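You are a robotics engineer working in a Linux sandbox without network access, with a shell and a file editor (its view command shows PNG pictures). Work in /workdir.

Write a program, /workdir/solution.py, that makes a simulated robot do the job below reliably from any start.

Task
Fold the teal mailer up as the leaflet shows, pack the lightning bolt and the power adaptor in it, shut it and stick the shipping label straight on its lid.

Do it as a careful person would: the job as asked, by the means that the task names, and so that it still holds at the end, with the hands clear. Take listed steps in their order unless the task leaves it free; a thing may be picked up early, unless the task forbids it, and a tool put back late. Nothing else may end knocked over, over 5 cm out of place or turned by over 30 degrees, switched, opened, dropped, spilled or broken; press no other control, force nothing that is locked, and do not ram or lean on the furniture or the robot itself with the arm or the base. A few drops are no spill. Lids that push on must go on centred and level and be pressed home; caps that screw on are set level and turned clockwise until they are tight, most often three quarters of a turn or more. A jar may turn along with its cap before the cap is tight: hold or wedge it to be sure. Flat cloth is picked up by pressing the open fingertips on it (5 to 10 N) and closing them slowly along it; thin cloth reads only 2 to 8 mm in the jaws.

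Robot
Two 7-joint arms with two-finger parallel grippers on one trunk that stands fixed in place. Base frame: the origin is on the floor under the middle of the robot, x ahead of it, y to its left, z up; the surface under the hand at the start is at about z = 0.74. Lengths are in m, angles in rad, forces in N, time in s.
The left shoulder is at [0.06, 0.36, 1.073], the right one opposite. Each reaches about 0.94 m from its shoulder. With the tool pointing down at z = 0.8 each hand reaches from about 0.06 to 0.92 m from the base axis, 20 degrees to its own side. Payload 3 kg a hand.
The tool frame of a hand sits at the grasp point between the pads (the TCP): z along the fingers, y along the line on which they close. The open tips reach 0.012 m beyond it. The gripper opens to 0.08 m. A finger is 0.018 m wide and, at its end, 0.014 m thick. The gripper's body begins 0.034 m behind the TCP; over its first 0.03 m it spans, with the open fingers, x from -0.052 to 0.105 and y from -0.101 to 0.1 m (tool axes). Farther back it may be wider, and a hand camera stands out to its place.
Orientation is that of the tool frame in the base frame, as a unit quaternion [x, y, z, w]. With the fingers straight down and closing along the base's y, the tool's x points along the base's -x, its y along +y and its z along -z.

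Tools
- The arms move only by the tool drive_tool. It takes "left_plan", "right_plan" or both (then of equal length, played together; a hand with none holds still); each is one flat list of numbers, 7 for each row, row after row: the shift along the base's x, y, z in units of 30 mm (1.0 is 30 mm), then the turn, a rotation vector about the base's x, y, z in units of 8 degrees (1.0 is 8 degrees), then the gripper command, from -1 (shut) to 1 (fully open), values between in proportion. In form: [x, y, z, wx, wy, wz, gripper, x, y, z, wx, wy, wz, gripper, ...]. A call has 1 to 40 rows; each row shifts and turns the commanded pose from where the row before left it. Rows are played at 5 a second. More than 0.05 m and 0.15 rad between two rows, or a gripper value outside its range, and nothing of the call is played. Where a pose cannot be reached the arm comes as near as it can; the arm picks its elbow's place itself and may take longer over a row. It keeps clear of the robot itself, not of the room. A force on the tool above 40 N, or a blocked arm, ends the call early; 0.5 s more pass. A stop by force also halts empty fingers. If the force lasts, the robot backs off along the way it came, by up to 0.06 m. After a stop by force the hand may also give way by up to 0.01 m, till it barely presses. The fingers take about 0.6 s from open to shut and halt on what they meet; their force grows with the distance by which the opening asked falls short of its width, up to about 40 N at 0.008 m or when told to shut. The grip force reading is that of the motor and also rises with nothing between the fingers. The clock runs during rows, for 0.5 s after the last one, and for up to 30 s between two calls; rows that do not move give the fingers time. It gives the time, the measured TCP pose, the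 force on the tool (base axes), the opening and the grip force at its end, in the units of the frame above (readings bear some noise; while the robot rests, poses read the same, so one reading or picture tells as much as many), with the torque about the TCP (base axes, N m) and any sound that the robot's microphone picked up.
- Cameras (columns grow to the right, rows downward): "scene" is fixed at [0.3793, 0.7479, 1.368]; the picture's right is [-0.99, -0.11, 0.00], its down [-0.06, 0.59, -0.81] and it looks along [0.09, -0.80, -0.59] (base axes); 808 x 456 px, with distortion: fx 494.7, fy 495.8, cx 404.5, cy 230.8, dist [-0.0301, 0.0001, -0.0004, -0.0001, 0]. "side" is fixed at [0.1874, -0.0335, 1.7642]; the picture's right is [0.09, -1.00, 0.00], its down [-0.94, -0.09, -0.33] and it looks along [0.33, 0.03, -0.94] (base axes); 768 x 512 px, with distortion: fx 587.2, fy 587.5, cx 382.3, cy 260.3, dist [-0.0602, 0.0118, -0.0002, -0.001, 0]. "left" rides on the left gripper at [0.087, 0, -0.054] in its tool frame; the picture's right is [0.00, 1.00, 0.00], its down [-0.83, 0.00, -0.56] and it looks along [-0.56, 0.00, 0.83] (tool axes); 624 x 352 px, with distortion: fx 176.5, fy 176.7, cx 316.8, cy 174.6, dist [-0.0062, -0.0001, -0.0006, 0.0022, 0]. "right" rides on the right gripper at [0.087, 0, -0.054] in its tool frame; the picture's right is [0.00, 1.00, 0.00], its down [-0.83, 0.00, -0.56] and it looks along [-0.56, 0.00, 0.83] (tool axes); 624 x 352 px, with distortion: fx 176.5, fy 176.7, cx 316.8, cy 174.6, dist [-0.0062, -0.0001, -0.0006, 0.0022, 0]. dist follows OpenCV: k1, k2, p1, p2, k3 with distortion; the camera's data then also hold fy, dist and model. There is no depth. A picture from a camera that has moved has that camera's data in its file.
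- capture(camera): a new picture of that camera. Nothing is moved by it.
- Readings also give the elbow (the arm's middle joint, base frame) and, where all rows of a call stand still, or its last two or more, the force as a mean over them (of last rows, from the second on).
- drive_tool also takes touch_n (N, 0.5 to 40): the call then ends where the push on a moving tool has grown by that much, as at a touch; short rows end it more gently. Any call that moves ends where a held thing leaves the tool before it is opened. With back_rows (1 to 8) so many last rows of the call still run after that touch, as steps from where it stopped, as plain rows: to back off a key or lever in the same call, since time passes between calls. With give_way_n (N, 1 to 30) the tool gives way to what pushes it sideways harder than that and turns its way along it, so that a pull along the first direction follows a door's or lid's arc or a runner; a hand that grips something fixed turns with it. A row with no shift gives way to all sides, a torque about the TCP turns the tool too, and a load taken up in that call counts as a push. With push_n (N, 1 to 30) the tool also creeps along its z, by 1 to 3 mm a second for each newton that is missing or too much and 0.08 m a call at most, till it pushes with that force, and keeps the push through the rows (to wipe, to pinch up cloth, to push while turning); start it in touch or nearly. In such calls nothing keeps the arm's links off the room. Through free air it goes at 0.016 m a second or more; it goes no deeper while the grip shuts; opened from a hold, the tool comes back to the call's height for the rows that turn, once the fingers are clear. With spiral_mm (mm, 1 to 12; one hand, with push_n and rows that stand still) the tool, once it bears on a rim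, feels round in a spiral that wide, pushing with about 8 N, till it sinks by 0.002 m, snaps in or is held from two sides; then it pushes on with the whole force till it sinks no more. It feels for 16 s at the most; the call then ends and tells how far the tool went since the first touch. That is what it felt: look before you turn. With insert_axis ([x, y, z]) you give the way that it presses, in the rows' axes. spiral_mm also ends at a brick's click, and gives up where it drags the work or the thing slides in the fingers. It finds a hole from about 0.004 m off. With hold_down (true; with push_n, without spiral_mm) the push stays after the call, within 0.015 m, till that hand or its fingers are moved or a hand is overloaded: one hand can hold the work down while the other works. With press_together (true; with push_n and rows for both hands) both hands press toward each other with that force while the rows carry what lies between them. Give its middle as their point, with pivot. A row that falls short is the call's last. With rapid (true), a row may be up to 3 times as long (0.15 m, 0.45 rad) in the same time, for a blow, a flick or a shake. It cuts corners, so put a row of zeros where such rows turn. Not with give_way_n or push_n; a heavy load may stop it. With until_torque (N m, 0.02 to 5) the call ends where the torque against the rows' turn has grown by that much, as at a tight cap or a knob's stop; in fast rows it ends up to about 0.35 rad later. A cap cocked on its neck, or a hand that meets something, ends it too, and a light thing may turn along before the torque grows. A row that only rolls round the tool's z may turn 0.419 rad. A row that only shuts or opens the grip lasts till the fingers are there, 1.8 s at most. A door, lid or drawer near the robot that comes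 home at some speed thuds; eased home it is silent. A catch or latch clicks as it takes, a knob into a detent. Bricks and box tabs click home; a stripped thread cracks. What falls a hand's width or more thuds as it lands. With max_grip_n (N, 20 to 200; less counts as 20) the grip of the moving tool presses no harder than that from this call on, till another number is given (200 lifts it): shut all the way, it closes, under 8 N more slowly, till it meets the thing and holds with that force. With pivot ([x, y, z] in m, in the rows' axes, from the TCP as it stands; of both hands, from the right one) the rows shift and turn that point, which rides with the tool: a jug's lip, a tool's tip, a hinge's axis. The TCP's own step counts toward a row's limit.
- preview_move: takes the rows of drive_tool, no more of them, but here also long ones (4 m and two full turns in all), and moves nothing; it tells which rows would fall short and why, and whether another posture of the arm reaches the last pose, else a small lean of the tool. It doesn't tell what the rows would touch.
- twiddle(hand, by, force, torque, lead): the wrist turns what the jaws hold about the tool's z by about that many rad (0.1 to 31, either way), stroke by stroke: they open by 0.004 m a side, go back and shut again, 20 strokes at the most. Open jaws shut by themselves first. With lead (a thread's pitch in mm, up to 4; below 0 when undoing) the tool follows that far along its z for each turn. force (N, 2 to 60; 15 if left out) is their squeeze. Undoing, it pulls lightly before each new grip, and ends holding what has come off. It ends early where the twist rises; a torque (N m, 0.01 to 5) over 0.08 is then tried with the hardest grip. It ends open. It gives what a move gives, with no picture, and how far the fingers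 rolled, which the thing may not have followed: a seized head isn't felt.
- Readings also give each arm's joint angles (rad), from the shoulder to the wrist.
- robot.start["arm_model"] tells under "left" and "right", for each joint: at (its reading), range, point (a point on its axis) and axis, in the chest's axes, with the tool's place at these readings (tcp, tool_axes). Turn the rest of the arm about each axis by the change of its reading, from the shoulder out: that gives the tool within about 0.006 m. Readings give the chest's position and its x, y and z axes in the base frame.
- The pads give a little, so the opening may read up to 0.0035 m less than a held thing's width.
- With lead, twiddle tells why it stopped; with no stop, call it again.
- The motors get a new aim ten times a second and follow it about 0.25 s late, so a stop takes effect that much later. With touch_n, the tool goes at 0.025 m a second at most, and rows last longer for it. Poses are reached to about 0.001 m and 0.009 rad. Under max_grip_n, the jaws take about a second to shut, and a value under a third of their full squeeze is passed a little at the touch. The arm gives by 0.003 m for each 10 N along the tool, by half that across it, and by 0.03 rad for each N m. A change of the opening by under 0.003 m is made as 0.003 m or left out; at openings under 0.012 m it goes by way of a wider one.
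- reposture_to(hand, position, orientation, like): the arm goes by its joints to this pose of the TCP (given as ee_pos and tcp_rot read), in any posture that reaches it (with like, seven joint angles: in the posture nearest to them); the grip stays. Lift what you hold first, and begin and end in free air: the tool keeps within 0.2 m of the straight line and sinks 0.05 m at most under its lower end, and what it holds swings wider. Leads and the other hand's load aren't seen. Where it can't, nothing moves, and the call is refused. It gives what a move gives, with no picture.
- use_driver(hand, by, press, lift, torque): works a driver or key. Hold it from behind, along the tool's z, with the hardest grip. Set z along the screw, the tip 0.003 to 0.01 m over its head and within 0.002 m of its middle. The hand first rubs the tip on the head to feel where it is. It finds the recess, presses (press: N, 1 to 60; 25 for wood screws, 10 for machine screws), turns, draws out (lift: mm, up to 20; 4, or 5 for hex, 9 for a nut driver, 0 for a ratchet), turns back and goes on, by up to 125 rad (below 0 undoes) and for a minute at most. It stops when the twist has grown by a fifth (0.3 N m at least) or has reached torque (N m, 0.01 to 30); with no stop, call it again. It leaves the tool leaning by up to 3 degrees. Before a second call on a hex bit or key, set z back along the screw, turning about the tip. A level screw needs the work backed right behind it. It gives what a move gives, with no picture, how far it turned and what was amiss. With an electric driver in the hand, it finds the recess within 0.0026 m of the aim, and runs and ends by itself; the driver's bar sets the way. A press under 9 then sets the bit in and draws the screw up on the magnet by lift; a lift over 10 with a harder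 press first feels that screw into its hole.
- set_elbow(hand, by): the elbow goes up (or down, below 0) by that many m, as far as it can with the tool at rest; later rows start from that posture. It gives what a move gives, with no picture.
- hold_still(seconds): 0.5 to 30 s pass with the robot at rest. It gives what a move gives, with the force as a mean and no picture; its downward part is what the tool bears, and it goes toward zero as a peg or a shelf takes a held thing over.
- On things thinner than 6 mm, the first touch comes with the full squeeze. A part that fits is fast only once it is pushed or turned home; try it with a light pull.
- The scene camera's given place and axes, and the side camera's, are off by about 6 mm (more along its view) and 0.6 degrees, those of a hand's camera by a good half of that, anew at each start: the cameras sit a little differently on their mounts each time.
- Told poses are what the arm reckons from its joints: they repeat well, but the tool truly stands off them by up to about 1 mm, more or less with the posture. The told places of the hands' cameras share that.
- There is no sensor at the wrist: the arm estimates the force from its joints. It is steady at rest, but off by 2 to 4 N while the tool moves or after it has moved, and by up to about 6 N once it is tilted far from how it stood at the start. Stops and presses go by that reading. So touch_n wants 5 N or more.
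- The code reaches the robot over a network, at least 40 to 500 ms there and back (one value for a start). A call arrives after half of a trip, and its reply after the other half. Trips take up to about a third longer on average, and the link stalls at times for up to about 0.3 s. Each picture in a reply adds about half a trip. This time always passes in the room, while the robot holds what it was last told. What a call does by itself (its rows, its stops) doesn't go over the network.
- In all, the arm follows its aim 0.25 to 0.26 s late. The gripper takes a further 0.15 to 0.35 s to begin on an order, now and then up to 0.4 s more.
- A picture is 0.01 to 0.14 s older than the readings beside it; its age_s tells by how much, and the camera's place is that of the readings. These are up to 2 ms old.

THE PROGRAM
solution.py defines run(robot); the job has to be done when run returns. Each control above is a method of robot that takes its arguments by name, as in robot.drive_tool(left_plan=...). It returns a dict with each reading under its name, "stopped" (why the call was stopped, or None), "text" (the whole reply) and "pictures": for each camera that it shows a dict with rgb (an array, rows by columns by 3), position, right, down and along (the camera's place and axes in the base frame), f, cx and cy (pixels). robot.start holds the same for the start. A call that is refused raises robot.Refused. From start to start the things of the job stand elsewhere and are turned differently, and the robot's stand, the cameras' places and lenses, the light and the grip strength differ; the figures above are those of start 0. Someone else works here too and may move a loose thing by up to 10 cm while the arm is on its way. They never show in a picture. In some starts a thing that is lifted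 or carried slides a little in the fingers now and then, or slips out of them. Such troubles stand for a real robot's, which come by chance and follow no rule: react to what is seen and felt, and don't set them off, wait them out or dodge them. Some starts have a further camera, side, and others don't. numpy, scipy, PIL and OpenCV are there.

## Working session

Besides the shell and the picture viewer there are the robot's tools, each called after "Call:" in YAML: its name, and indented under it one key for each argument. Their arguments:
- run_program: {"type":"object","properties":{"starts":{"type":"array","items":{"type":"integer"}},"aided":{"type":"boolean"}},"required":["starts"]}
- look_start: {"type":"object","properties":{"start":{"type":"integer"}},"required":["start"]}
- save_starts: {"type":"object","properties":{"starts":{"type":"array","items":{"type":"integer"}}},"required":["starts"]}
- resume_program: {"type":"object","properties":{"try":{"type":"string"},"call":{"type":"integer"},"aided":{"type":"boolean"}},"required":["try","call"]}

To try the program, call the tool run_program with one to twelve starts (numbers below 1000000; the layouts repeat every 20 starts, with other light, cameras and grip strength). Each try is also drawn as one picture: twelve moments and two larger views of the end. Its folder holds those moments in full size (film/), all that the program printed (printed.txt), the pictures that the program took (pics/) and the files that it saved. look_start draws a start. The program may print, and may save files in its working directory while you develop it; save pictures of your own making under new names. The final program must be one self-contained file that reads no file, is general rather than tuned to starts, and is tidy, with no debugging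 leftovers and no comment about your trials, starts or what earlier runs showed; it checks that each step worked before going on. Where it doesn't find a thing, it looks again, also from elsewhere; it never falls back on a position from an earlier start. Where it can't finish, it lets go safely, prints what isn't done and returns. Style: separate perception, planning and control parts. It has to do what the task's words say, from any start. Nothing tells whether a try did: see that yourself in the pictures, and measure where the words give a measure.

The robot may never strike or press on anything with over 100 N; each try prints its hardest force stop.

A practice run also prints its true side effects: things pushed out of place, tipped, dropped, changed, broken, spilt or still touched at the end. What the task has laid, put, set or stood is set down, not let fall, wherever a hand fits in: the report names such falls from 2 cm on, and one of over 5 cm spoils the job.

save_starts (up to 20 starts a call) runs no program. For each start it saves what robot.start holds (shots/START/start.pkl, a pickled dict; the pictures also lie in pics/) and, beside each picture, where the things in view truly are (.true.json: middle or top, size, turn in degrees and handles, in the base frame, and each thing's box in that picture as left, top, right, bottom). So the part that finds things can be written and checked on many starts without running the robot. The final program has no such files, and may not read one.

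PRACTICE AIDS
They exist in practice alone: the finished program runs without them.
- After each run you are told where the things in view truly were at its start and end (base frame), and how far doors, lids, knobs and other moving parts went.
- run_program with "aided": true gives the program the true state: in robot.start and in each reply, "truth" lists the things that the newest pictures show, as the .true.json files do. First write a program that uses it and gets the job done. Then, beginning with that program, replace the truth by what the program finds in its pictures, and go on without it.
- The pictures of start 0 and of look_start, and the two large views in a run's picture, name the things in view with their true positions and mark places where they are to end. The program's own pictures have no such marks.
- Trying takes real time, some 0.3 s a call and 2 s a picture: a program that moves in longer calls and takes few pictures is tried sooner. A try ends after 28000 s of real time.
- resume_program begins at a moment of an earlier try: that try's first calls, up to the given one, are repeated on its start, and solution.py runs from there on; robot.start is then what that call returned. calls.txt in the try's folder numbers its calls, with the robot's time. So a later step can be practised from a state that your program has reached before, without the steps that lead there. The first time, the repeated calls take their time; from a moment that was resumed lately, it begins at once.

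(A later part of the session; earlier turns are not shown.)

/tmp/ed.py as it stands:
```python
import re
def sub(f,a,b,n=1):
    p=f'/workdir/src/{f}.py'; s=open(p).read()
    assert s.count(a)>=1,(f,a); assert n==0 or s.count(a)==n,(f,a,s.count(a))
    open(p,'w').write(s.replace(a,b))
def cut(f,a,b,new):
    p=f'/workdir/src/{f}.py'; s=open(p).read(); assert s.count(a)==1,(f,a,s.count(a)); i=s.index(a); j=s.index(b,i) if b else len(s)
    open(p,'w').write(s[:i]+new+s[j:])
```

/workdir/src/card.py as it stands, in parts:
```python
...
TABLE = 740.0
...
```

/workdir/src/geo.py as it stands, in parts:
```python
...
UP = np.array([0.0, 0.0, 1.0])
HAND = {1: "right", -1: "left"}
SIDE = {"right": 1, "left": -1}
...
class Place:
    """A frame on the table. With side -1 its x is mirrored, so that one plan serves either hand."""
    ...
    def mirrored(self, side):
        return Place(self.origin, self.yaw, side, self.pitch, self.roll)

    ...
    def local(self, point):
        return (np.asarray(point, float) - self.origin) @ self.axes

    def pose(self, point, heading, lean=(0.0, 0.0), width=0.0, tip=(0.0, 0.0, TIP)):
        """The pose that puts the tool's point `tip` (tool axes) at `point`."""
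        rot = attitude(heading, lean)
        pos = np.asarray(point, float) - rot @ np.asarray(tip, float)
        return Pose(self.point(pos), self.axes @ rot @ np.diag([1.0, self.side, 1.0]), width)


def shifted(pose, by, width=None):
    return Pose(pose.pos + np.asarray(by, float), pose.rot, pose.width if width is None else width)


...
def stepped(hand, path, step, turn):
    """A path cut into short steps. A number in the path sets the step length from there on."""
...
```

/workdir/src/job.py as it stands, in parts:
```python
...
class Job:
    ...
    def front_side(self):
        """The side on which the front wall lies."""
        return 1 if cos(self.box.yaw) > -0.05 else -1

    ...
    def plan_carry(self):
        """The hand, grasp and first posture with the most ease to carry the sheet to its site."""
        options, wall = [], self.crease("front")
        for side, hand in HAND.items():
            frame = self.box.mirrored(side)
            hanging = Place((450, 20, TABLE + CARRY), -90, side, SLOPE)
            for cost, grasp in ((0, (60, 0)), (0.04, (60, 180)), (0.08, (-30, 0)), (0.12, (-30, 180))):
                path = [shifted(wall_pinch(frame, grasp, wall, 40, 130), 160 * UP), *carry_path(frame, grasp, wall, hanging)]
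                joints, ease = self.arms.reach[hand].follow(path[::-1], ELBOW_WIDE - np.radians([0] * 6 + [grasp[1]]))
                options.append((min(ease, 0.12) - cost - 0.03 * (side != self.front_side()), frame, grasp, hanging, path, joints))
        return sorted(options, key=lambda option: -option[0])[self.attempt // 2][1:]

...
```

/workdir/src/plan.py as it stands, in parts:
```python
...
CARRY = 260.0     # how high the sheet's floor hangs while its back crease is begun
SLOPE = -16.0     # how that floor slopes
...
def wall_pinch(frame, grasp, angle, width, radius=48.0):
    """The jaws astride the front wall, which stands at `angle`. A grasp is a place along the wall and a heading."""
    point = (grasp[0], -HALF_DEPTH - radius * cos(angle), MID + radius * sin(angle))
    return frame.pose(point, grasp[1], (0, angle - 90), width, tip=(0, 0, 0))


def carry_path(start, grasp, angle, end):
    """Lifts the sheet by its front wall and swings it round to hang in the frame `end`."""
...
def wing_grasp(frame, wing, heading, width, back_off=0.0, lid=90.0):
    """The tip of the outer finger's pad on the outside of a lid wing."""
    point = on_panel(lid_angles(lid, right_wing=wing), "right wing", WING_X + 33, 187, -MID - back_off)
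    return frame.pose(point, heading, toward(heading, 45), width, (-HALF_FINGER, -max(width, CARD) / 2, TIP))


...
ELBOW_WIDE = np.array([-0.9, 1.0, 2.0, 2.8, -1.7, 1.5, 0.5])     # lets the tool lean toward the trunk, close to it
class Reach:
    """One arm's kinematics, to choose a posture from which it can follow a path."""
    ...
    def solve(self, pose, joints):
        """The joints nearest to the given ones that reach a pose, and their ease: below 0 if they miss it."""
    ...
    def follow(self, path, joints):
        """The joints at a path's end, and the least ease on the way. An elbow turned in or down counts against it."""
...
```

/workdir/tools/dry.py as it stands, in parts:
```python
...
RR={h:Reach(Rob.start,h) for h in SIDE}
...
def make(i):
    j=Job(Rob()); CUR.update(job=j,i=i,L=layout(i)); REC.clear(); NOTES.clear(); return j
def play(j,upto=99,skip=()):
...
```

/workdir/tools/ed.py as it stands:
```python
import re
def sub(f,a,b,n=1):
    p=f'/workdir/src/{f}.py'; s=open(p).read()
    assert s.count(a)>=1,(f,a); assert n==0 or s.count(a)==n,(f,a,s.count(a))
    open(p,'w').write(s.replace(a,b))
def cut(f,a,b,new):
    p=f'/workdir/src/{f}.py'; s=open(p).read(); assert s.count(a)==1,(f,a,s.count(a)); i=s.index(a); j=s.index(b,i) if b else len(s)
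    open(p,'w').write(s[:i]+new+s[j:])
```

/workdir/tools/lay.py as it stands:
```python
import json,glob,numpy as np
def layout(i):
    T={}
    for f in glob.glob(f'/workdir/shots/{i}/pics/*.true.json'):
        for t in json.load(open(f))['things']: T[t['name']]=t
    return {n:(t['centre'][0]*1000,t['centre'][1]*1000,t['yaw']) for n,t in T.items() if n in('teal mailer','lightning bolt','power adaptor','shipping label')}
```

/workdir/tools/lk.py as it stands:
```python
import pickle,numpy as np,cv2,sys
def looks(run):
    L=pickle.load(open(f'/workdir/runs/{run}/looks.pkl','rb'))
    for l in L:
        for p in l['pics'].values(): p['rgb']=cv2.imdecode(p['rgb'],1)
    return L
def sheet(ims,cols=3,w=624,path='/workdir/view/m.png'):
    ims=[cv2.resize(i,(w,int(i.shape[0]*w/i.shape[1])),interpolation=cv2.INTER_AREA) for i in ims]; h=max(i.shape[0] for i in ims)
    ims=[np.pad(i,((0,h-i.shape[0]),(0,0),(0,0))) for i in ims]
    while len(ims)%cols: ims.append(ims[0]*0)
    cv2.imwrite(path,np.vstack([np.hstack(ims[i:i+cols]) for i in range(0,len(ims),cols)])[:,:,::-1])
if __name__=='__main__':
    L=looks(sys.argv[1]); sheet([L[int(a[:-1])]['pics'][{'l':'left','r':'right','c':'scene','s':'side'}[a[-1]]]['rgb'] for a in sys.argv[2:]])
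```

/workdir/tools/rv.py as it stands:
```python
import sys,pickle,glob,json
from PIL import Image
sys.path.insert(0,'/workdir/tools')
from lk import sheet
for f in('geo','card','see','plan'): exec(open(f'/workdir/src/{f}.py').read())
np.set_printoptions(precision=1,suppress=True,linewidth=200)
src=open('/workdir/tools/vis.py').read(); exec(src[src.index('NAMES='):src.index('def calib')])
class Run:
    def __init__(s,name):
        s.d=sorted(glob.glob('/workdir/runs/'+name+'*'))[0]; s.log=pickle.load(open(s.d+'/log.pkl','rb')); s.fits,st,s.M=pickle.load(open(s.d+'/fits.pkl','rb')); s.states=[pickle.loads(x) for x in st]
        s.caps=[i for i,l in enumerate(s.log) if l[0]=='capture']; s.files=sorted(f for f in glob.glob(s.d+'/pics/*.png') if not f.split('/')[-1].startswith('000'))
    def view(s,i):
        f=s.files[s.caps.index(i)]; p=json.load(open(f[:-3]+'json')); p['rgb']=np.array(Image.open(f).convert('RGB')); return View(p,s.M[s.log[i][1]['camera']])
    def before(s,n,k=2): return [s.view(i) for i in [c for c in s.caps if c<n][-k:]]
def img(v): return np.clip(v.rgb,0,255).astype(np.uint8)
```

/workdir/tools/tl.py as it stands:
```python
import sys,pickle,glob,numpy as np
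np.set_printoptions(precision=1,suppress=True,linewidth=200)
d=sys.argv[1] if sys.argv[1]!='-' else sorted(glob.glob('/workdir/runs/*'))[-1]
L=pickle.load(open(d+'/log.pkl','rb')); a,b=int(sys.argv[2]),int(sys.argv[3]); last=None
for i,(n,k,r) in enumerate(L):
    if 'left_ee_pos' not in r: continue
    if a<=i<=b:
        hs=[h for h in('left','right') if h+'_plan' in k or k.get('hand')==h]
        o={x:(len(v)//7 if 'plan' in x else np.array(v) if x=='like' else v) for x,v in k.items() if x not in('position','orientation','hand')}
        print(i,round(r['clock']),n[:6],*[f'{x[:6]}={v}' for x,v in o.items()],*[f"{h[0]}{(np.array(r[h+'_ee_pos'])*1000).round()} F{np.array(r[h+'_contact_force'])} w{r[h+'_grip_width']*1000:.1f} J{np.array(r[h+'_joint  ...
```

```bash
cd /workdir; cat > /tmp/a.py <<'E'
exec(open('/workdir/tools/rv.py').read())
R=Run('079_start8')
st=R.log[0][2]
for h in SIDE: print(np.array(st['arm_model'][h]['range']).T.tolist())
reach={h:Reach(st,h) for h in SIDE}
box=Place((461,110,TABLE),-95); wall=61
for side,hand in HAND.items():
    frame=box.mirrored(side)
    hanging = Place((450, 20, TABLE + CARRY), -90, side, SLOPE)
    for cost, grasp in ((0, (60, 0)), (0.04, (60, 180)), (0.08, (-30, 0)), (0.12, (-30, 180))):
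        path = [shifted(wall_pinch(frame, grasp, wall, 40, 130), 160 * UP), *carry_path(frame, grasp, wall, hanging)]
        joints, ease = reach[hand].follow(path[::-1], ELBOW_WIDE - np.radians([0] * 6 + [grasp[1]]))
        print(hand,grasp,round(ease,3),joints.round(2).tolist())
E
python3 /tmp/a.py; cat dry.sh; cat tools/dry.py
```

```text
[[-2.86234, -1.72788, -2.86234, 0.10472, -2.86234, -0.57596, -3.64774], [2.86234, 1.72788, 2.86234, 3.03687, 2.86234, 3.12414, 2.07694]]
[[-2.86234, -1.72788, -2.86234, 0.10472, -2.86234, -0.57596, -3.64774], [2.86234, 1.72788, 2.86234, 3.03687, 2.86234, 3.12414, 2.07694]]
right (60, 0) 0.475 [-0.49, 0.85, 1.81, 2.35, -1.37, 1.43, 0.46]
right (60, 180) 0.475 [-0.49, 0.85, 1.81, 2.35, -1.37, 1.43, -2.68]
right (-30, 0) 0.436 [-0.13, 0.85, 1.58, 2.06, -1.39, 1.47, 0.45]
right (-30, 180) 0.436 [-0.13, 0.85, 1.58, 2.06, -1.39, 1.47, -2.7]
left (60, 0) 0.101 [-1.45, 1.46, 2.14, 2.96, -1.5, 1.5, -0.1]
left (60, 180) 0.102 [-1.45, 1.46, 2.14, 2.96, -1.5, 1.5, -3.24]
left (-30, 0) 0.4 [-1.09, 1.21, 2.08, 2.78, -1.48, 1.46, 0.15]
left (-30, 180) 0.4 [-1.09, 1.21, 2.08, 2.78, -1.48, 1.46, -2.99]
cd /workdir; python3 tools/d.py 0 1 2 3 4 5 6 7 8 9 > /tmp/d1.txt 2>&1 & python3 tools/d.py 10 11 12 13 14 15 16 17 18 19 > /tmp/d2.txt 2>&1; wait; cat /tmp/d1.txt /tmp/d2.txt | cut -c1-200
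import sys,pickle,numpy as np
sys.path.insert(0,'/workdir/tools')
from lay import layout
from scipy.spatial.distance import cdist
exec(open('/workdir/tools/chk.py').read())
for f in('see','plan','ctl','job'): exec(open(f'/workdir/src/{f}.py').read())
np.set_printoptions(precision=1,suppress=True,linewidth=200)
EDGE=[300,300,250,350,350,400,350,300,300,300,200,400,400,200,250,400,300,250,400,350]
REC=[]; PH=['']; NOTES=[]
TRUTH={}
def dbg(j,name,*a,**k): NOTES.append(str(name))
def axes_of(Rh,q):
    pos,rot,P,J=Rh.forward(q); return pos,rot,P,J[3:].T
def spheres(Rh,q,hand,width=0):
    pos,rot,P,A=axes_of(Rh,q); S=[]; N=[]
    w=P[4]; fore=A[4]*np.sign(A[4]@(P[3]-w)); j6=A[5]*(-1 if hand=='left' else 1)
    def add(n,c,r): S.append([*c,r]); N.append(n)
    for t in(-55,0,55): add('elbow',P[3]+t*A[3],60)
    for t in(.2,.4,.6,.8,1): add('upper',P[0]+(P[2]-P[0])*t,62)
    for d,o,r in((370,0,58),(320,0,58),(270,0,58),(220,15,58),(170,50,48),(120,75,42),(60,85,42),(0,85,46)): add('fore',w+fore*d+j6*o,r)
    z=rot[:,2]; f=P[6]; top=f-107*z
    for t in(-15,25): add('l6',w+j6*t,48)
    add('l6',(w+top)/2,48)
    for d in(-10,25,60,90): add('l7',top+d*z,45)
    for y in(-80,-40,0,40,80):
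        add('palm',pos+rot@(0,y,-55),22); add('palm',pos+rot@(0,y*.95,-80),30)
    for c,r in(((92,0,-65),24),((55,0,-76),14),((-38,0,-62),20)): add('cam',pos+rot@c,r)
    for s in(-1,1):
        add('fing',pos+rot@(0,s*(width/2+7),3),10); add('fing',pos+rot@(0,s*(width/2+12),-20),14)
    return np.array(S),N
def apart(R,ql,qr,wl=0,wr=0):
    a,na=spheres(R['left'],ql,'left',wl); b,nb=spheres(R['right'],qr,'right',wr)
    D=cdist(a[:,:3],b[:,:3])-a[:,3:]-b[:,3]; i,j=np.unravel_index(D.argmin(),D.shape); return D[i,j],na[i]+'-'+nb[j]
class Rob:
    start=pickle.load(open('/workdir/shots/16/start.pkl','rb'))
    class Refused(Exception): pass
    def reposture_to(s,hand,position,like,orientation):
        a=s.arms; a.told[hand]=Pose(np.array(position)*1000,Rotation.from_quat(orientation).as_matrix(),a.told[hand].width); a.q[hand]=np.array(like); NOTES.append('fly'+hand[0])
RR={h:Reach(Rob.start,h) for h in SIDE}
class Arms(Arms):
    def __init__(s,r):
        super().__init__(r); s.q={h:np.array(r.start[h+'_joint angles']) for h in SIDE}; s.push=0; r.arms=s; s.w={}
    def move(s,paths,step=45.0,turn=7.5,loose=False,**o):
        T={h:stepped(h,[s.told[h],*p],step,turn) for h,p in paths.items()}; n=max(map(len,T.values()))
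        line=sys._getframe(1)
        while line.f_code.co_name in('go','go_both','grip','pinch','press','hold_down','let_up','touch','both','bring','ready'): line=line.f_back
        for i in range(1,n):
            ease={}
            for h,t in T.items():
                if i<len(t): s.q[h],ease[h]=RR[h].solve(t[i],s.q[h]); s.told[h]=t[i]
            REC.append((PH[0],f'{line.f_code.co_name[:9]}:{line.f_lineno}',dict(s.q),dict(s.told),ease))
        s.clicks+=1
    def touch(s,h,by): s.move({h:[shifted(s.told[h],by*.45)]}); return True
    def measured(s,h): return opened(s.told[h],max(s.told[h].width,38 if 'pack' in PH[0] or 'room' in PH[0] else 0 if 'label' in PH[0] else 3)) if hasattr(s,'told') else super().measured(h)
    def pinch(s,h,*a,**k): s.grip(h,0)
    def hold_down(s,h,f=0): pass
    def swing_elbow(s,h,like): s.q[h]=RR[h].solve(s.told[h],np.r_[like[:6],s.q[h][6]])[0]
    def force(s,h): return s.push+np.array([0,0,20.])
    def wait(s,t): pass
    def joints(s,h): return s.q[h]
class V0:
    def shows(s,c,p): return np.zeros(len(p))
class Eyes:
    def __init__(s,r): s.mounts={}
    def views(s,*h): return [V0()]
    def calibrate(s,m,v): return m
CUR={}
def best_fit(shape,g,sp,v): return {**dict.fromkeys(sp,0.),**g[0],'support':float(sp.get('yaw')!=2.0)}
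def discover(shape,state,v):
    n=[k for k in SHAPES if SHAPES[k] is shape][0]; j=CUR['job']
    if n in j.places: return {**state_of(j.places[n]),'support':1}
    x,y,a=CUR['L'][n]; return {**state,'x':x,'y':y,'yaw':a,'support':1}
def toward_feeder(l,v): return l
def table_edge(v): return EDGE[CUR['i']]+4
def bare(P,v):
    i=CUR['i']; j=CUR['job']; e=EDGE[i]; end={10:490,17:600,0:550,13:448}.get(i,560 if i in(1,7,8,9) else 450)
    ok=(P[:,0]>e)&(P[:,1]<end)&(P[:,0]<e+np.where(P[:,1]>230,640,480))&(np.hypot(P[:,0]-e-575,P[:,1]-end+115)>75)
    for it in ITEMS:
        l=j.places[it.name].local(P); ok&=(abs(l[:,0])>it.size[0]/2)|(abs(l[:,1])>it.size[1]/2)
    return ok
def make(i):
    j=Job(Rob()); CUR.update(job=j,i=i,L=layout(i)); REC.clear(); NOTES.clear(); return j
def play(j,upto=99,skip=()):
    for k,st in enumerate(j.steps()[:upto]):
        PH[0]=st.name
        if k in skip: j.mailer.update(st.expect or {}); continue
        if k==3: j.arms.push=-11*j.box.axes[:,1]
        if not st.done():
            try: st.act()
            except Trouble as t: print('  TROUBLE',st.name,t)
            if st.expect is not None: j.look(st.expect)
def report(only=True):
    by={}; F=grid(CUR['job'].places[LABEL],FEEDER,10); F=cKDTree(np.vstack([F,F-30*UP]))
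    for k,(ph,at,q,told,ease) in enumerate(REC):
        m=by.setdefault(ph,{})
        def low(k,v,extra=''):
            if k not in m or v<m[k][0]: m[k]=(v,at+extra)
        g,n=apart(RR,q['left'],q['right'],told['left'].width,told['right'].width)
        if n!='cam-cam' or g<15: low('arms',g,' '+n)
        for h in ease:
            Rh=RR[h]; room=np.minimum(q[h]-Rh.low,Rh.high-q[h]); low(h[0]+'ease',ease[h],f' J{room.argmin()+1}:{room.min():.2f}')
            low(h[0]+'fold',3.04-q[h][3])
            S,N=spheres(Rh,q[h],h,told[h].width); kk=[i for i,n in enumerate(N) if n in('elbow','fore','l6') and S[i,0]>150]
            if kk: low(h[0]+'low',(S[kk,2]-S[kk,3]).min()-TABLE)
            if not at.startswith('take_labe'): low(h[0]+'feeder',(F.query(S[:,:3])[0]-S[:,3]).min())
    lim={'arms':12,'ease':.09,'fold':.12,'low':78,'feeder':8}
    for ph,m in by.items():
        bad=[f'{k}={v:.{0 if abs(v)>3 else 2}f}@{at}' for k,(v,at) in m.items() if v<lim[k if k=='arms' else k[1:]]]
        if bad or not only: print(f'  {ph}:',*bad)
```

```bash
cd /workdir; cat tools/d.py; cat > /tmp/c.py <<'E'
exec(open('/workdir/tools/dry.py').read())
for i in range(20):
    j=make(i); play(j,4)
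    wall=60; out=[]
    for side,hand in HAND.items():
        frame=j.box.mirrored(side)
        hanging = Place((450, 20, TABLE + CARRY), -90, side, SLOPE)
        for cost, grasp in ((0, (60, 0)), (0.04, (60, 180)), (0.08, (-30, 0)), (0.12, (-30, 180))):
            path = [shifted(wall_pinch(frame, grasp, wall, 40, 130), 160 * UP), *carry_path(frame, grasp, wall, hanging)]
            joints, ease = RR[hand].follow(path[::-1], ELBOW_WIDE - np.radians([0] * 6 + [grasp[1]]))
            out.append((hand[0],grasp,ease,cost+0.03*(side!=j.front_side())))
    b=lambda cap:[f'{o[0]}{o[1]} {o[2]:.2f}' for o in sorted(out,key=lambda o:-(min(o[2],cap)-o[3]))[:2]]
    print(i,j.box.origin[:2].round(),round(j.box.yaw),b(.12),b(.2))
E
python3 /tmp/c.py
```

```text
exec(open('/workdir/tools/dry.py').read())
for i in map(int,sys.argv[1:]):
    t=time.time(); j=make(i); play(j); print(i,f'{time.time()-t:.0f}s','flies',sum(n.startswith('fly') for n in NOTES),'rows',len(REC)); report()
0 [535.  75.] 140 ['l(60, 0) 0.38', 'l(-30, 0) 0.45'] ['l(60, 0) 0.38', 'l(-30, 0) 0.45']
1 [474.  33.] -25 ['r(60, 0) 0.43', 'l(60, 0) 0.33'] ['r(60, 0) 0.43', 'l(60, 0) 0.33']
2 [487. -89.] 17 ['r(60, 0) 0.47', 'r(-30, 0) 0.48'] ['r(60, 0) 0.47', 'r(-30, 0) 0.48']
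3 [500. -37.] -86 ['r(60, 0) 0.44', 'l(60, 0) 0.45'] ['r(60, 0) 0.44', 'l(60, 0) 0.45']
4 [519.   4.] -118 ['l(60, 0) 0.45', 'r(60, 0) 0.46'] ['l(60, 0) 0.45', 'r(60, 0) 0.46']
5 [540.  -7.] -116 ['l(60, 0) 0.45', 'r(60, 0) 0.47'] ['l(60, 0) 0.45', 'r(60, 0) 0.47']
6 [457. -13.] -78 ['r(60, 0) 0.38', 'l(60, 0) 0.45'] ['r(60, 0) 0.38', 'l(60, 0) 0.45']
7 [513. 171.] -54 ['r(60, 0) 0.46', 'l(60, 0) 0.44'] ['r(60, 0) 0.46', 'l(60, 0) 0.44']
8 [462. 110.] -95 ['r(60, 0) 0.47', 'l(60, 0) 0.08'] ['r(60, 0) 0.47', 'r(60, 180) 0.47']
9 [474.  78.] -106 ['l(60, 0) 0.22', 'r(60, 0) 0.45'] ['l(60, 0) 0.22', 'r(60, 0) 0.45']
10 [324.   5.] -91 ['r(60, 0) 0.31', 'l(60, 0) 0.25'] ['r(60, 0) 0.31', 'l(60, 0) 0.25']
11 [566.  16.] -128 ['l(60, 0) 0.45', 'r(60, 0) 0.42'] ['l(60, 0) 0.45', 'r(60, 0) 0.42']
12 [636.  -5.] 157 ['l(60, 0) 0.26', 'l(-30, 0) 0.41'] ['l(60, 0) 0.26', 'l(-30, 0) 0.41']
13 [335. -46.] -76 ['l(60, 0) 0.31', 'l(60, 180) 0.31'] ['l(60, 0) 0.31', 'l(60, 180) 0.31']
14 [344. -38.] -87 ['l(60, 0) 0.35', 'r(60, 0) 0.05'] ['l(60, 0) 0.35', 'l(60, 180) 0.35']
15 [540. 119.] -104 ['l(60, 0) 0.39', 'r(60, 0) 0.44'] ['l(60, 0) 0.39', 'r(60, 0) 0.44']
16 [423.   2.] -82 ['r(60, 0) 0.37', 'l(60, 0) 0.42'] ['r(60, 0) 0.37', 'l(60, 0) 0.42']
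17 [439.  71.] -49 ['r(60, 0) 0.46', 'l(60, 0) 0.38'] ['r(60, 0) 0.46', 'l(60, 0) 0.38']
18 [549.  -8.] -61 ['r(60, 0) 0.47', 'l(60, 0) 0.44'] ['r(60, 0) 0.47', 'l(60, 0) 0.44']
19 [592. -34.] 7 ['r(60, 0) 0.43', 'r(-30, 0) 0.47'] ['r(60, 0) 0.43', 'r(-30, 0) 0.47']
```

```bash
cd /workdir; python3 - <<'E'
exec(open('tools/ed.py').read())
sub('job','min(ease, 0.12) - cost','min(ease, 0.2) - cost')
E
for r in runs/07[49]_start*; do echo $r $(grep -E '#[0-9]+ wing:' $r/dbg.txt | sed -E 's/ w[0-9.]+ F\[[^]]*\]//g; s/box.*//' | tr '\n' '|' | tr -s ' ' ); done; python3 tools/tl.py runs/079_start11 362 392 | cut -c1-220
```

```text
runs/074_start0 686 #343 wing: l[-85.6 -1.7 133.8] J[-1. 1. 1.1 2.4 -1.9 0.1 0.4] r[ 49. -103.1 73.8] J[-0.6 0.9 1.3 2.5 -1.4 0.9 0.2] |775 #389 wing: r[ 85.6 -2.4 134. ] J[-1. 1.2 1.2 2.4 -2. 0.3 0.4] l[ -49.4 -102.2 74.5] J[-0.4 0.5 1. 2.5 -1. 0.5 -0.1] |
runs/074_start10 670 #348 wing: l[-85.1 -2.4 134.3] J[-1. 1. 1.1 2.4 -1.9 0.1 0.4] r[ 49.3 -103.3 73.6] J[-0.6 0.8 1.2 2.5 -1.3 0.8 0.1] |716 #371 wing: r[ 86. -2.3 134. ] J[-1. 1.2 1.2 2.5 -2. 0.3 0.5] l[ -47.5 -103.4 73.7] J[-0.4 0.5 1. 2.5 -1. 0.5 -0.1] |
runs/074_start13 683 #348 wing: l[-85.5 -3.1 134.3] J[-1. 1. 1.1 2.4 -1.9 0.1 0.4] r[ 48.8 -103. 74.2] J[-0.7 1.1 1.3 2.5 -1.5 1.1 0.2] |730 #371 wing: r[ 87.1 -1.6 133.8] J[-1. 1.2 1.2 2.4 -1.9 0.2 0.4] l[ -48.3 -103.5 73.6] J[-0.4 0.5 1. 2.5 -1. 0.5 -0. ] |
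runs/074_start17 676 #341 wing: l[-85.2 -1.9 134.3] J[-0.9 0.9 1. 2.4 -1.7 -0. 0.2] r[ 49.1 -103.6 73.8] J[-0.6 1. 1.3 2.4 -1.4 1. 0.2] |724 #365 wing: r[ 86. -1.8 134.6] J[-1.1 1.2 1.2 2.5 -2. 0.3 0.5] l[ -48.6 -100.9 74.1] J[-0.5 0.6 1.1 2.5 -1.1 0.6 -0.1] |
runs/074_start5
runs/074_start9 769 #359 wing: l[-85.8 -3. 135.1] J[-1. 1. 1.1 2.4 -1.9 0.1 0.4] r[ 48.7 -102.6 73.4] J[-0.6 0.9 1.2 2.5 -1.3 0.9 0.1] |819 #382 wing: r[ 85.8 -3.1 134.4] J[-1. 1.1 1.2 2.4 -2. 0.2 0.5] l[ -48.8 -103. 73.6] J[-0.4 0.5 1. 2.5 -1. 0.5 -0.1] |
runs/079_start1 646 #321 wing: l[-85.5 -2.2 135.3] J[-0.9 1. 1.1 2.4 -1.8 0. 0.3] r[ 49.4 -103.4 73.6] J[-0.7 1.1 1.3 2.4 -1.5 1.1 0.2] |695 #344 wing: r[ 85.7 -2.3 134.3] J[-1. 1.2 1.2 2.4 -2. 0.3 0.5] l[ -49.6 -102.5 74.1] J[-0.4 0.5 1. 2.5 -1. 0.5 -0.1] |
runs/079_start11 740 #364 wing: l[-84.5 -2.1 134.3] J[-1. 1. 1.1 2.4 -1.9 0.1 0.4] r[ 49.3 -103.7 73.6] J[-0.5 0.7 1.2 2.5 -1.2 0.7 0.1] |788 #387 wing: r[ 86. -1.2 134.8] J[-1. 1. 1.1 2.4 -2. 0.1 0.6] l[ -49.5 -103. 73.7] J[-0.4 0.5 1. 2.5 -1. 0.5 -0.1] |
runs/079_start2 844 #403 wing: l[-85. -2. 134.3] J[-1. 1. 1.1 2.4 -1.9 0.1 0.4] r[ 49.6 -104.1 73.3] J[-0.6 1. 1.3 2.5 -1.4 0.9 0.2] |894 #426 wing: r[ 87.2 -4. 133.9] J[-1.1 1.2 1.2 2.5 -2. 0.3 0.4] l[ -50. -103.1 73.4] J[-0.4 0.5 1. 2.5 -1. 0.5 -0.1] |
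runs/079_start3 712 #379 wing: l[-85.6 -2.8 134.7] J[-1. 1. 1.1 2.4 -1.9 0.1 0.4] r[ 49.3 -103.5 73.4] J[-0.6 0.9 1.3 2.5 -1.4 0.9 0.2] |758 #402 wing: r[ 84.7 -2.4 134.3] J[-1. 1.2 1.2 2.5 -1.9 0.3 0.4] l[ -49.9 -103.9 74. ] J[-0.4 0.5 1. 2.5 -1. 0.5 -0. ] |
runs/079_start4 678 #394 wing: l[-85.4 -2.9 134.8] J[-1. 1. 1.1 2.4 -1.9 0.1 0.4] r[ 48.6 -103.3 74. ] J[-0.6 0.9 1.3 2.5 -1.4 0.9 0.1] |724 #417 wing: r[ 85.9 -3. 134.5] J[-1. 1.2 1.2 2.4 -2. 0.2 0.5] l[ -49.7 -102.8 74. ] J[-0.4 0.5 1. 2.5 -1. 0.5 -0.1] |
runs/079_start6 633 #325 wing: l[-85.2 -1.9 135.1] J[-1.1 1.2 1.2 2.5 -1.9 0.2 0.4] r[ 49.6 -104.7 74. ] J[-0.7 1.1 1.3 2.5 -1.5 1.1 0.2] |679 #348 wing: r[ 86.8 -2.9 134.2] J[-1. 1.2 1.2 2.4 -1.9 0.2 0.4] l[ -49.8 -101.7 73.6] J[-0.4 0.5 1. 2.5 -1. 0.5 -0. ] |
runs/079_start7 662 #327 wing: l[-85.3 -1.7 135. ] J[-1. 1. 1.1 2.4 -1.9 0.1 0.4] r[ 49. -103. 72.8] J[-0.7 1.1 1.3 2.4 -1.5 1.1 0.2] |709 #350 wing: r[ 84.4 -2.9 133.4] J[-1. 1.2 1.2 2.4 -2. 0.3 0.4] l[ -49.4 -103.6 74. ] J[-0.4 0.5 1. 2.5 -1. 0.5 -0.1] |
runs/079_start8 756 #396 wing: l[-85.1 -2.8 134.3] J[-1. 1. 1.1 2.4 -1.9 0.1 0.4] r[ 48.1 -104.1 74. ] J[-0.6 0.9 1.3 2.5 -1.4 0.9 0.2] |801 #419 wing: r[ 86.6 -1.4 134.5] J[-1.1 1.2 1.2 2.4 -2. 0.3 0.5] l[ -48.4 -103.6 74. ] J[-0.4 0.5 1. 2.5 -1. 0.6 -0.1] |
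362 736 drive_ left_p=15 l[470.  86. 874.] F[-0.5  4.2  0.9] w44.9 J[-1.   1.   1.1  2.4 -1.9  0.1  0.4] 
363 740 hold_s second=3 
364 743 drive_ left_p=9 l[478. 252. 935.] F[ 1.1 -0.1  0. ] w70.3 J[-1.7  1.4  1.5  2.6 -0.9  0.8 -1. ] 
365 744 drive_ right_=3 r[363. -46. 817.] F[1.  0.9 1.2] w79.6 J[-0.5  0.7  1.2  2.5 -1.2  0.7  0.1] 
366 746 drive_ right_=5 r[ 357. -214.  887.] F[0.1 1.9 1. ] w79.6 J[-1.6  0.8  1.8  2.8 -1.1  0.9 -0.3] 
367 748 drive_ left_p=7 right_=7 l[ 469.  186. 1070.] F[ 1.5  0.6 -0.8] w0.0 J[-1.5  1.   2.   2.5 -0.7  1.1 -0.7] r[ 470. -184. 1070.] F[0.9 1.2 0.6] w0.0 J[-1.5  1.1  2.   2.5 -0.8  1.1 -0.6] 
368 749 hold_s second=0.5 
371 754 drive_ right_=14 left_p=14 l[ 390.  229. 1089.] F[ 1.2 -1.2  2.3] w0.0 J[-2.   0.8  2.5  2.6 -0.5  1.3  0.8] r[ 390. -229. 1090.] F[ 0.1  0.4 -0.1] w0.0 J[-2.   0.8  2.5  2.6 -0.5  1.3  0.8] 
372 755 hold_s second=0.5 
375 762 drive_ left_p=18 l[369.  52. 856.] F[1.2 0.1 1.7] w80.0 J[-0.6  0.5  1.3  2.6 -0.8  0.6 -0.2] 
376 763 hold_s second=0.5 
379 765 drive_ left_p=4 l[369.  52. 820.] F[-0.9  2.1  3.3] w80.0 J[-0.4  0.5  1.1  2.5 -1.   0.6 -0.1] 
380 770 drive_ right_=21 r[ 530. -130.  874.] F[1.7 1.4 1. ] w60.1 J[-1.2  1.3  1.3  2.4 -1.1  0.5 -0.8] 
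381 772 drive_ right_=2 r[ 530. -130.  875.] F[1.8 1.8 1.1] w2.5 J[-1.2  1.3  1.3  2.4 -1.1  0.5 -0.8] 
382 774 drive_ left_p=8 push_n=22 hold_d=True insert=[0, 0, -1] l[370.  52. 814.] F[-0.2  3.8 20.8] w79.8 J[-0.4  0.5  1.   2.5 -1.   0.5 -0.1] 
383 777 drive_ right_=12 r[ 488. -106.  875.] F[ 0.5 -0.9  1.5] w2.5 J[-1.1  1.3  1.4  2.6 -2.4  0.9  1.4] 
384 781 hold_s second=3 
385 784 drive_ right_=15 r[471. -85. 874.] F[ 0.6 -1.5  0.3] w46.4 J[-1.   1.   1.1  2.4 -2.   0.1  0.6] 
386 788 hold_s second=3 
387 790 drive_ right_=9 r[ 471. -185.  904.] F[2.1 0.6 1. ] w69.5 J[-0.9  0.8  1.   2.1 -2.8 -0.6  1.3] 
388 792 drive_ right_=4 r[ 471. -186.  905.] F[2.3 0.9 0.7] w79.6 J[-0.9  0.8  1.   2.1 -2.8 -0.6  1.3] 
389 793 drive_ right_=5 r[ 470. -188.  907.] F[2.  1.8 0.5] w79.6 J[-0.9  0.8  1.   2.1 -2.8 -0.6  1.3] 
390 794 drive_ left_p=4 l[370.  51. 814.] F[ 1.1 -1.6 17.3] w80.0 J[-0.4  0.5  1.   2.5 -1.   0.5 -0.1] 
391 796 drive_ left_p=5 l[366.  53. 909.] F[-0.1 -1.8  0.3] w80.0 J[-0.9  0.4  1.6  2.6 -0.7  0.7 -0.3] 
392 798 drive_ left_p=7 right_=7 l[366.  52. 951.] F[-0.8  0.   2.8] w80.0 J[-1.1  0.5  1.8  2.5 -0.7  0.9 -0.3] r[ 469. -188.  916.] F[2.2 1.4 0.3] w59.6 J[-0.9  0.8  1.   2.1 -2.9 -0.6  1.3] 
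```

```bash
cd /workdir; cat > /tmp/c.py <<'E'
exec(open('/workdir/tools/dry.py').read())
np.set_printoptions(precision=2,suppress=True,linewidth=200)
frame=Place((475,0,TABLE),-90,1); Rh=RR['right']
keys = (60, -58, 10), (64, -52, 20), (70, -44, 32), (78, -36, 42), (86, -28, 46), (98, -20, 46)
for q0 in ([-1.,1.,1.1,2.4,-2.,.1,.6],[-1,1.2,1.2,2.4,-2,.3,.4]):
  for nm,ex in (('old',lambda away:[wing_grasp(frame, 80, -10, 50), away, shifted(away, frame.axes @ (130, 0, 60))]),):
    away = wing_grasp(frame, 45, 0, 70)
    q=np.array(q0); path=stepped('right',[wing_grasp(frame,*keys[-1]),*ex(away)],15,4)
    for p in path:
        q,e=Rh.solve(p,q); print(nm,frame.local(p.pos).round(),q,round(e,2))
E
python3 /tmp/c.py
```

```text
old [ 85.  -2. 135.] [-0.95  1.    1.11  2.41 -1.99  0.09  0.57] 0.17
old [ 89.  -2. 135.] [-0.9   0.92  1.05  2.41 -1.89 -0.01  0.48] 0.12
old [ 92.  -2. 135.] [-0.79  0.79  0.93  2.41 -1.74 -0.16  0.36] 0.05
old [ 96.  -2. 135.] [-0.55  0.64  0.69  2.36 -1.75 -0.38  0.44] 0.08
old [ 99.  -2. 135.] [-0.48  0.63  0.61  2.31 -1.86 -0.44  0.54] 0.11
old [105.  -1. 135.] [-0.42  0.62  0.55  2.26 -1.95 -0.5   0.61] 0.13
old [110.  -1. 135.] [-0.37  0.62  0.5   2.21 -2.02 -0.55  0.66] 0.13
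old [116.  -0. 135.] [-0.37  0.64  0.5   2.17 -2.11 -0.58  0.72] -0.0
old [121.   0. 135.] [-0.41  0.67  0.55  2.12 -2.25 -0.58  0.8 ] -0.01
old [134.   0. 141.] [-0.49  0.68  0.61  2.11 -2.33 -0.58  0.86] -0.01
old [147.   0. 147.] [-0.56  0.68  0.67  2.11 -2.41 -0.58  0.93] -0.01
old [160.   0. 153.] [-0.63  0.69  0.73  2.1  -2.5  -0.58  0.99] -0.02
old [173.   0. 159.] [-0.7   0.7   0.79  2.1  -2.58 -0.58  1.06] -0.02
old [186.   0. 165.] [-0.77  0.72  0.85  2.09 -2.67 -0.58  1.13] -0.03
old [199.   0. 171.] [-0.84  0.73  0.92  2.08 -2.76 -0.58  1.2 ] -0.04
old [212.   0. 177.] [-0.9   0.76  0.98  2.08 -2.85 -0.58  1.28] -0.05
old [225.   0. 183.] [-0.94  0.75  1.    2.08 -2.86 -0.58  1.28] -0.08
old [238.   0. 189.] [-0.97  0.74  1.01  2.07 -2.86 -0.58  1.28] -0.1
old [251.   0. 195.] [-1.    0.73  1.01  2.07 -2.86 -0.58  1.27] -0.12
old [ 85.  -2. 135.] [-1.05  1.18  1.18  2.45 -1.92  0.26  0.38] 0.21
old [ 89.  -2. 135.] [-1.04  1.14  1.16  2.46 -1.82  0.21  0.27] 0.17
old [ 92.  -2. 135.] [-1.04  1.1   1.14  2.47 -1.69  0.17  0.12] 0.15
old [ 96.  -2. 135.] [-1.05  1.09  1.14  2.49 -1.54  0.16 -0.06] 0.15
old [ 99.  -2. 135.] [-1.08  1.12  1.16  2.51 -1.43  0.19 -0.22] 0.18
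old [105.  -1. 135.] [-1.12  1.17  1.18  2.52 -1.34  0.25 -0.36] 0.21
old [110.  -1. 135.] [-1.16  1.21  1.2   2.53 -1.27  0.31 -0.48] 0.25
old [116.  -0. 135.] [-1.19  1.25  1.23  2.53 -1.21  0.38 -0.58] 0.28
old [121.   0. 135.] [-1.22  1.29  1.24  2.52 -1.17  0.44 -0.67] 0.31
old [134.   0. 141.] [-1.27  1.3   1.27  2.54 -1.14  0.47 -0.71] 0.33
old [147.   0. 147.] [-1.32  1.3   1.29  2.56 -1.11  0.5  -0.75] 0.34
old [160.   0. 153.] [-1.37  1.31  1.31  2.57 -1.08  0.54 -0.78] 0.36
old [173.   0. 159.] [-1.42  1.32  1.34  2.58 -1.06  0.57 -0.81] 0.38
old [186.   0. 165.] [-1.47  1.33  1.36  2.59 -1.03  0.61 -0.85] 0.39
old [199.   0. 171.] [-1.52  1.34  1.39  2.6  -1.    0.65 -0.88] 0.41
old [212.   0. 177.] [-1.56  1.35  1.41  2.61 -0.98  0.68 -0.91] 0.42
old [225.   0. 183.] [-1.6   1.36  1.43  2.61 -0.95  0.72 -0.93] 0.43
old [238.   0. 189.] [-1.65  1.36  1.46  2.61 -0.93  0.76 -0.96] 0.45
old [251.   0. 195.] [-1.68  1.37  1.48  2.61 -0.9   0.8  -0.99] 0.46
```

```bash
cd /workdir; cat > /tmp/c.py <<'E'
exec(open('/workdir/tools/dry.py').read())
np.set_printoptions(precision=2,suppress=True,linewidth=200)
frame=Place((475,0,TABLE),-90,1); Rh=RR['right']
keys = (60, -58, 10), (64, -52, 20), (70, -44, 32), (78, -36, 42), (86, -28, 46), (98, -20, 46)
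for q0 in ([-1.,1.,1.1,2.4,-2.,.1,.6],[-.9,.85,1,2.4,-1.9,-.05,.4]):
  for nm,ex in (('keep',lambda:[wing_grasp(frame,45,-20,46), shifted(wing_grasp(frame,45,-20,46), frame.axes @ (130, 0, 60))]),
     ('up',lambda:[wing_grasp(frame,45,-20,46), frame.pose((230,-20,210),0,(20,0),46)]),
     ('turn',lambda:[wing_grasp(frame,45,-30,46), frame.pose((230,-20,210),-20,(20,0),46)]),):
    q=np.array(q0); path=stepped('right',[wing_grasp(frame,*keys[-1]),*ex()],20,6)
    for p in path:
        q,e=Rh.solve(p,q); print(nm,frame.local(p.pos).round(),q,round(e,2))
E
python3 /tmp/c.py
```

```text
keep [ 85.  -2. 135.] [-0.95  1.    1.11  2.41 -1.99  0.09  0.57] 0.17
keep [ 99.   3. 135.] [-0.96  0.96  1.08  2.41 -1.96  0.04  0.53] 0.15
keep [112.   8. 135.] [-0.95  0.91  1.04  2.41 -1.9  -0.03  0.48] 0.12
keep [129.   8. 142.] [-0.94  0.8   0.99  2.43 -1.82 -0.13  0.43] 0.08
keep [145.   8. 150.] [-0.86  0.65  0.88  2.44 -1.76 -0.28  0.43] 0.06
keep [161.   8. 157.] [-0.79  0.57  0.78  2.43 -1.82 -0.39  0.51] 0.1
keep [177.   8. 165.] [-0.78  0.52  0.73  2.41 -1.88 -0.45  0.58] 0.12
keep [194.   8. 172.] [-0.77  0.48  0.69  2.4  -1.93 -0.51  0.63] 0.13
keep [210.   8. 180.] [-0.77  0.45  0.66  2.39 -1.98 -0.55  0.67] 0.14
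keep [226.   8. 187.] [-0.82  0.43  0.67  2.37 -2.05 -0.58  0.73] -0.01
keep [242.   8. 195.] [-0.91  0.44  0.74  2.35 -2.15 -0.58  0.81] -0.01
up [ 85.  -2. 135.] [-0.95  1.    1.11  2.41 -1.99  0.09  0.57] 0.17
up [ 99.   3. 135.] [-0.96  0.96  1.08  2.41 -1.96  0.04  0.53] 0.15
up [112.   8. 135.] [-0.95  0.91  1.04  2.41 -1.9  -0.03  0.48] 0.12
up [128.   5. 146.] [-0.62  0.54  0.71  2.41 -1.74 -0.35  0.5 ] 0.08
up [143.   1. 156.] [-0.46  0.43  0.54  2.34 -1.97 -0.45  0.77] 0.12
up [158.  -2. 167.] [-0.34  0.37  0.43  2.29 -2.14 -0.52  0.94] 0.12
up [173.  -6. 178.] [-0.26  0.32  0.34  2.25 -2.29 -0.58  1.08] 0.09
up [189.  -9. 189.] [-0.27  0.3   0.36  2.21 -2.45 -0.58  1.21] -0.04
up [204. -13. 200.] [-0.32  0.29  0.44  2.17 -2.61 -0.58  1.34] -0.08
up [219. -16. 211.] [-0.41  0.28  0.54  2.13 -2.76 -0.58  1.44] -0.14
up [234. -20. 221.] [-0.48  0.27  0.63  2.1  -2.86 -0.58  1.51] -0.2
turn [ 85.  -2. 135.] [-0.95  1.    1.11  2.41 -1.99  0.09  0.57] 0.17
turn [ 93.   1. 135.] [-1.    1.04  1.14  2.42 -2.06  0.15  0.65] 0.2
turn [100.   4. 135.] [-1.04  1.08  1.17  2.44 -2.12  0.21  0.71] 0.23
turn [108.   8. 135.] [-1.09  1.11  1.2   2.45 -2.17  0.27  0.78] 0.25
turn [124.   4. 146.] [-1.09  0.94  1.19  2.49 -1.97  0.17  0.66] 0.19
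turn [139.   1. 156.] [-1.09  0.72  1.16  2.55 -1.63  0.03  0.41] 0.09
turn [155.  -3. 167.] [-1.24  0.73  1.3   2.65 -1.24  0.13  0.01] 0.17
turn [171.  -6. 178.] [-1.38  0.81  1.44  2.67 -1.12  0.31 -0.13] 0.26
turn [187. -10. 189.] [-1.48  0.87  1.54  2.68 -1.03  0.46 -0.23] 0.33
turn [203. -13. 200.] [-1.55  0.91  1.63  2.68 -0.96  0.6  -0.31] 0.39
turn [218. -17. 211.] [-1.6   0.94  1.7   2.66 -0.89  0.73 -0.37] 0.44
turn [234. -20. 221.] [-1.64  0.96  1.75  2.64 -0.84  0.86 -0.42] 0.49
keep [ 85.  -2. 135.] [-0.96  1.02  1.11  2.41 -1.98  0.1   0.55] 0.17
keep [ 99.   3. 135.] [-0.97  0.98  1.09  2.42 -1.94  0.05  0.51] 0.15
keep [112.   8. 135.] [-0.96  0.92  1.05  2.42 -1.88 -0.01  0.45] 0.12
keep [129.   8. 142.] [-0.96  0.81  1.    2.45 -1.78 -0.11  0.38] 0.07
keep [145.   8. 150.] [-0.83  0.63  0.85  2.45 -1.72 -0.31  0.4 ] 0.06
keep [161.   8. 157.] [-0.78  0.56  0.76  2.43 -1.8  -0.4   0.5 ] 0.1
keep [177.   8. 165.] [-0.76  0.51  0.72  2.42 -1.87 -0.46  0.57] 0.12
keep [194.   8. 172.] [-0.76  0.47  0.68  2.4  -1.92 -0.51  0.62] 0.13
keep [210.   8. 180.] [-0.76  0.44  0.65  2.39 -1.97 -0.56  0.67] 0.14
keep [226.   8. 187.] [-0.82  0.43  0.67  2.37 -2.05 -0.58  0.73] -0.01
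keep [242.   8. 195.] [-0.91  0.44  0.74  2.35 -2.15 -0.58  0.81] -0.02
up [ 85.  -2. 135.] [-0.96  1.02  1.11  2.41 -1.98  0.1   0.55] 0.17
up [ 99.   3. 135.] [-0.97  0.98  1.09  2.42 -1.94  0.05  0.51] 0.15
up [112.   8. 135.] [-0.96  0.92  1.05  2.42 -1.88 -0.01  0.45] 0.12
up [128.   5. 146.] [-0.65  0.56  0.74  2.41 -1.77 -0.34  0.52] 0.07
up [143.   1. 156.] [-0.45  0.43  0.54  2.34 -1.97 -0.45  0.77] 0.12
up [158.  -2. 167.] [-0.34  0.37  0.42  2.3  -2.14 -0.52  0.94] 0.12
up [173.  -6. 178.] [-0.26  0.32  0.34  2.25 -2.28 -0.58  1.07] 0.09
up [189.  -9. 189.] [-0.27  0.3   0.36  2.21 -2.45 -0.58  1.21] -0.04
up [204. -13. 200.] [-0.32  0.28  0.43  2.17 -2.61 -0.58  1.34] -0.08
up [219. -16. 211.] [-0.4   0.28  0.53  2.14 -2.76 -0.58  1.44] -0.14
up [234. -20. 221.] [-0.48  0.27  0.62  2.1  -2.86 -0.58  1.51] -0.2
turn [ 85.  -2. 135.] [-0.96  1.02  1.11  2.41 -1.98  0.1   0.55] 0.17
turn [ 93.   1. 135.] [-1.01  1.06  1.15  2.43 -2.05  0.16  0.63] 0.2
turn [100.   4. 135.] [-1.05  1.09  1.18  2.44 -2.11  0.22  0.7 ] 0.23
turn [108.   8. 135.] [-1.09  1.13  1.2   2.46 -2.17  0.28  0.76] 0.25
turn [124.   4. 146.] [-1.1   0.96  1.19  2.49 -1.97  0.18  0.64] 0.19
turn [139.   1. 156.] [-1.1   0.76  1.18  2.55 -1.65  0.06  0.41] 0.1
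turn [155.  -3. 167.] [-1.24  0.74  1.31  2.64 -1.26  0.14  0.02] 0.18
turn [171.  -6. 178.] [-1.38  0.82  1.44  2.67 -1.13  0.31 -0.13] 0.26
turn [187. -10. 189.] [-1.48  0.87  1.54  2.68 -1.04  0.46 -0.23] 0.33
turn [203. -13. 200.] [-1.55  0.91  1.63  2.68 -0.96  0.6  -0.3 ] 0.39
turn [218. -17. 211.] [-1.6   0.94  1.69  2.66 -0.9   0.73 -0.36] 0.44
turn [234. -20. 221.] [-1.64  0.97  1.75  2.64 -0.84  0.86 -0.42] 0.49
```

```bash
cd /workdir; cat > /tmp/c.py <<'E'
exec(open('/workdir/tools/dry.py').read())
np.set_printoptions(precision=2,suppress=True,linewidth=200)
frame=Place((475,0,TABLE),-90,1); Rh=RR['right']
keys = (60, -58, 10), (64, -52, 20), (70, -44, 32), (78, -36, 42), (86, -28, 46), (98, -20, 46)
W=lambda *a,**k: wing_grasp(frame,*a,**k)
for q0 in ([-1.,1.,1.1,2.4,-2.,.1,.6],[-.8,.7,.9,2.4,-1.9,-.15,.4]):
  for nm,ex in (('a',[W(80,-30,50),W(45,-30,60), shifted(W(45,0,70), frame.axes @ (130, 0, 60))]),
     ('b',[W(80,-30,50),W(45,-30,60), shifted(W(45,-30,70), frame.axes @ (130, 0, 60))]),
     ('c',[W(80,-30,50),W(45,-30,60), shifted(W(45,0,70), frame.axes @ (50, 0, 0)),shifted(W(45,0,70), frame.axes @ (130, 0, 60))]),
     ('d',[W(80,-30,50),W(45,-30,60), shifted(W(45,0,70), frame.axes @ (130, 0, 0))]),):
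    q=np.array(q0); path=stepped('right',[wing_grasp(frame,*keys[-1]),*ex],15,4); o=[]
    for p in path:
        q,e=Rh.solve(p,q); o.append(q[5])
    print(nm,np.array(o),q)
E
python3 /tmp/c.py
```

```text
a [ 0.09  0.15  0.22  0.27  0.33  0.3   0.28  0.18  0.06 -0.14 -0.41 -0.5  -0.57 -0.58 -0.58 -0.58 -0.58 -0.58] [-1.    0.73  1.01  2.07 -2.86 -0.58  1.27]
b [ 0.09  0.15  0.22  0.27  0.33  0.3   0.28  0.25  0.21  0.16  0.11  0.05 -0.02 -0.1  -0.21 -0.31 -0.39] [-1.22  0.46  1.04  2.55 -1.9  -0.39  0.64]
c [ 0.09  0.15  0.22  0.27  0.33  0.3   0.28  0.2   0.1  -0.02 -0.23 -0.44 -0.5  -0.55 -0.58 -0.58 -0.58 -0.58 -0.58 -0.58 -0.58 -0.58 -0.58 -0.58] [-1.    0.73  1.01  2.07 -2.86 -0.58  1.27]
d [ 0.09  0.15  0.22  0.27  0.33  0.3   0.28  0.18  0.06 -0.11 -0.37 -0.47 -0.55 -0.58 -0.58 -0.58 -0.58] [-0.86  0.78  0.79  2.07 -2.75 -0.58  1.05]
a [ 0.1   0.17  0.23  0.28  0.33  0.31  0.29  0.19  0.07 -0.13 -0.4  -0.49 -0.57 -0.58 -0.58 -0.58 -0.58 -0.58] [-1.    0.73  1.01  2.07 -2.86 -0.58  1.27]
b [ 0.1   0.17  0.23  0.28  0.33  0.31  0.29  0.26  0.22  0.17  0.12  0.07 -0.01 -0.09 -0.21 -0.33 -0.4 ] [-1.21  0.44  1.02  2.55 -1.88 -0.4   0.62]
c [ 0.1   0.17  0.23  0.28  0.33  0.31  0.29  0.21  0.12 -0.   -0.24 -0.44 -0.5  -0.56 -0.58 -0.58 -0.58 -0.58 -0.58 -0.58 -0.58 -0.58 -0.58 -0.58] [-1.    0.73  1.01  2.07 -2.86 -0.58  1.27]
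d [ 0.1   0.17  0.23  0.28  0.33  0.31  0.29  0.19  0.07 -0.1  -0.37 -0.47 -0.55 -0.58 -0.58 -0.58 -0.58] [-0.86  0.78  0.79  2.07 -2.75 -0.58  1.05]
```

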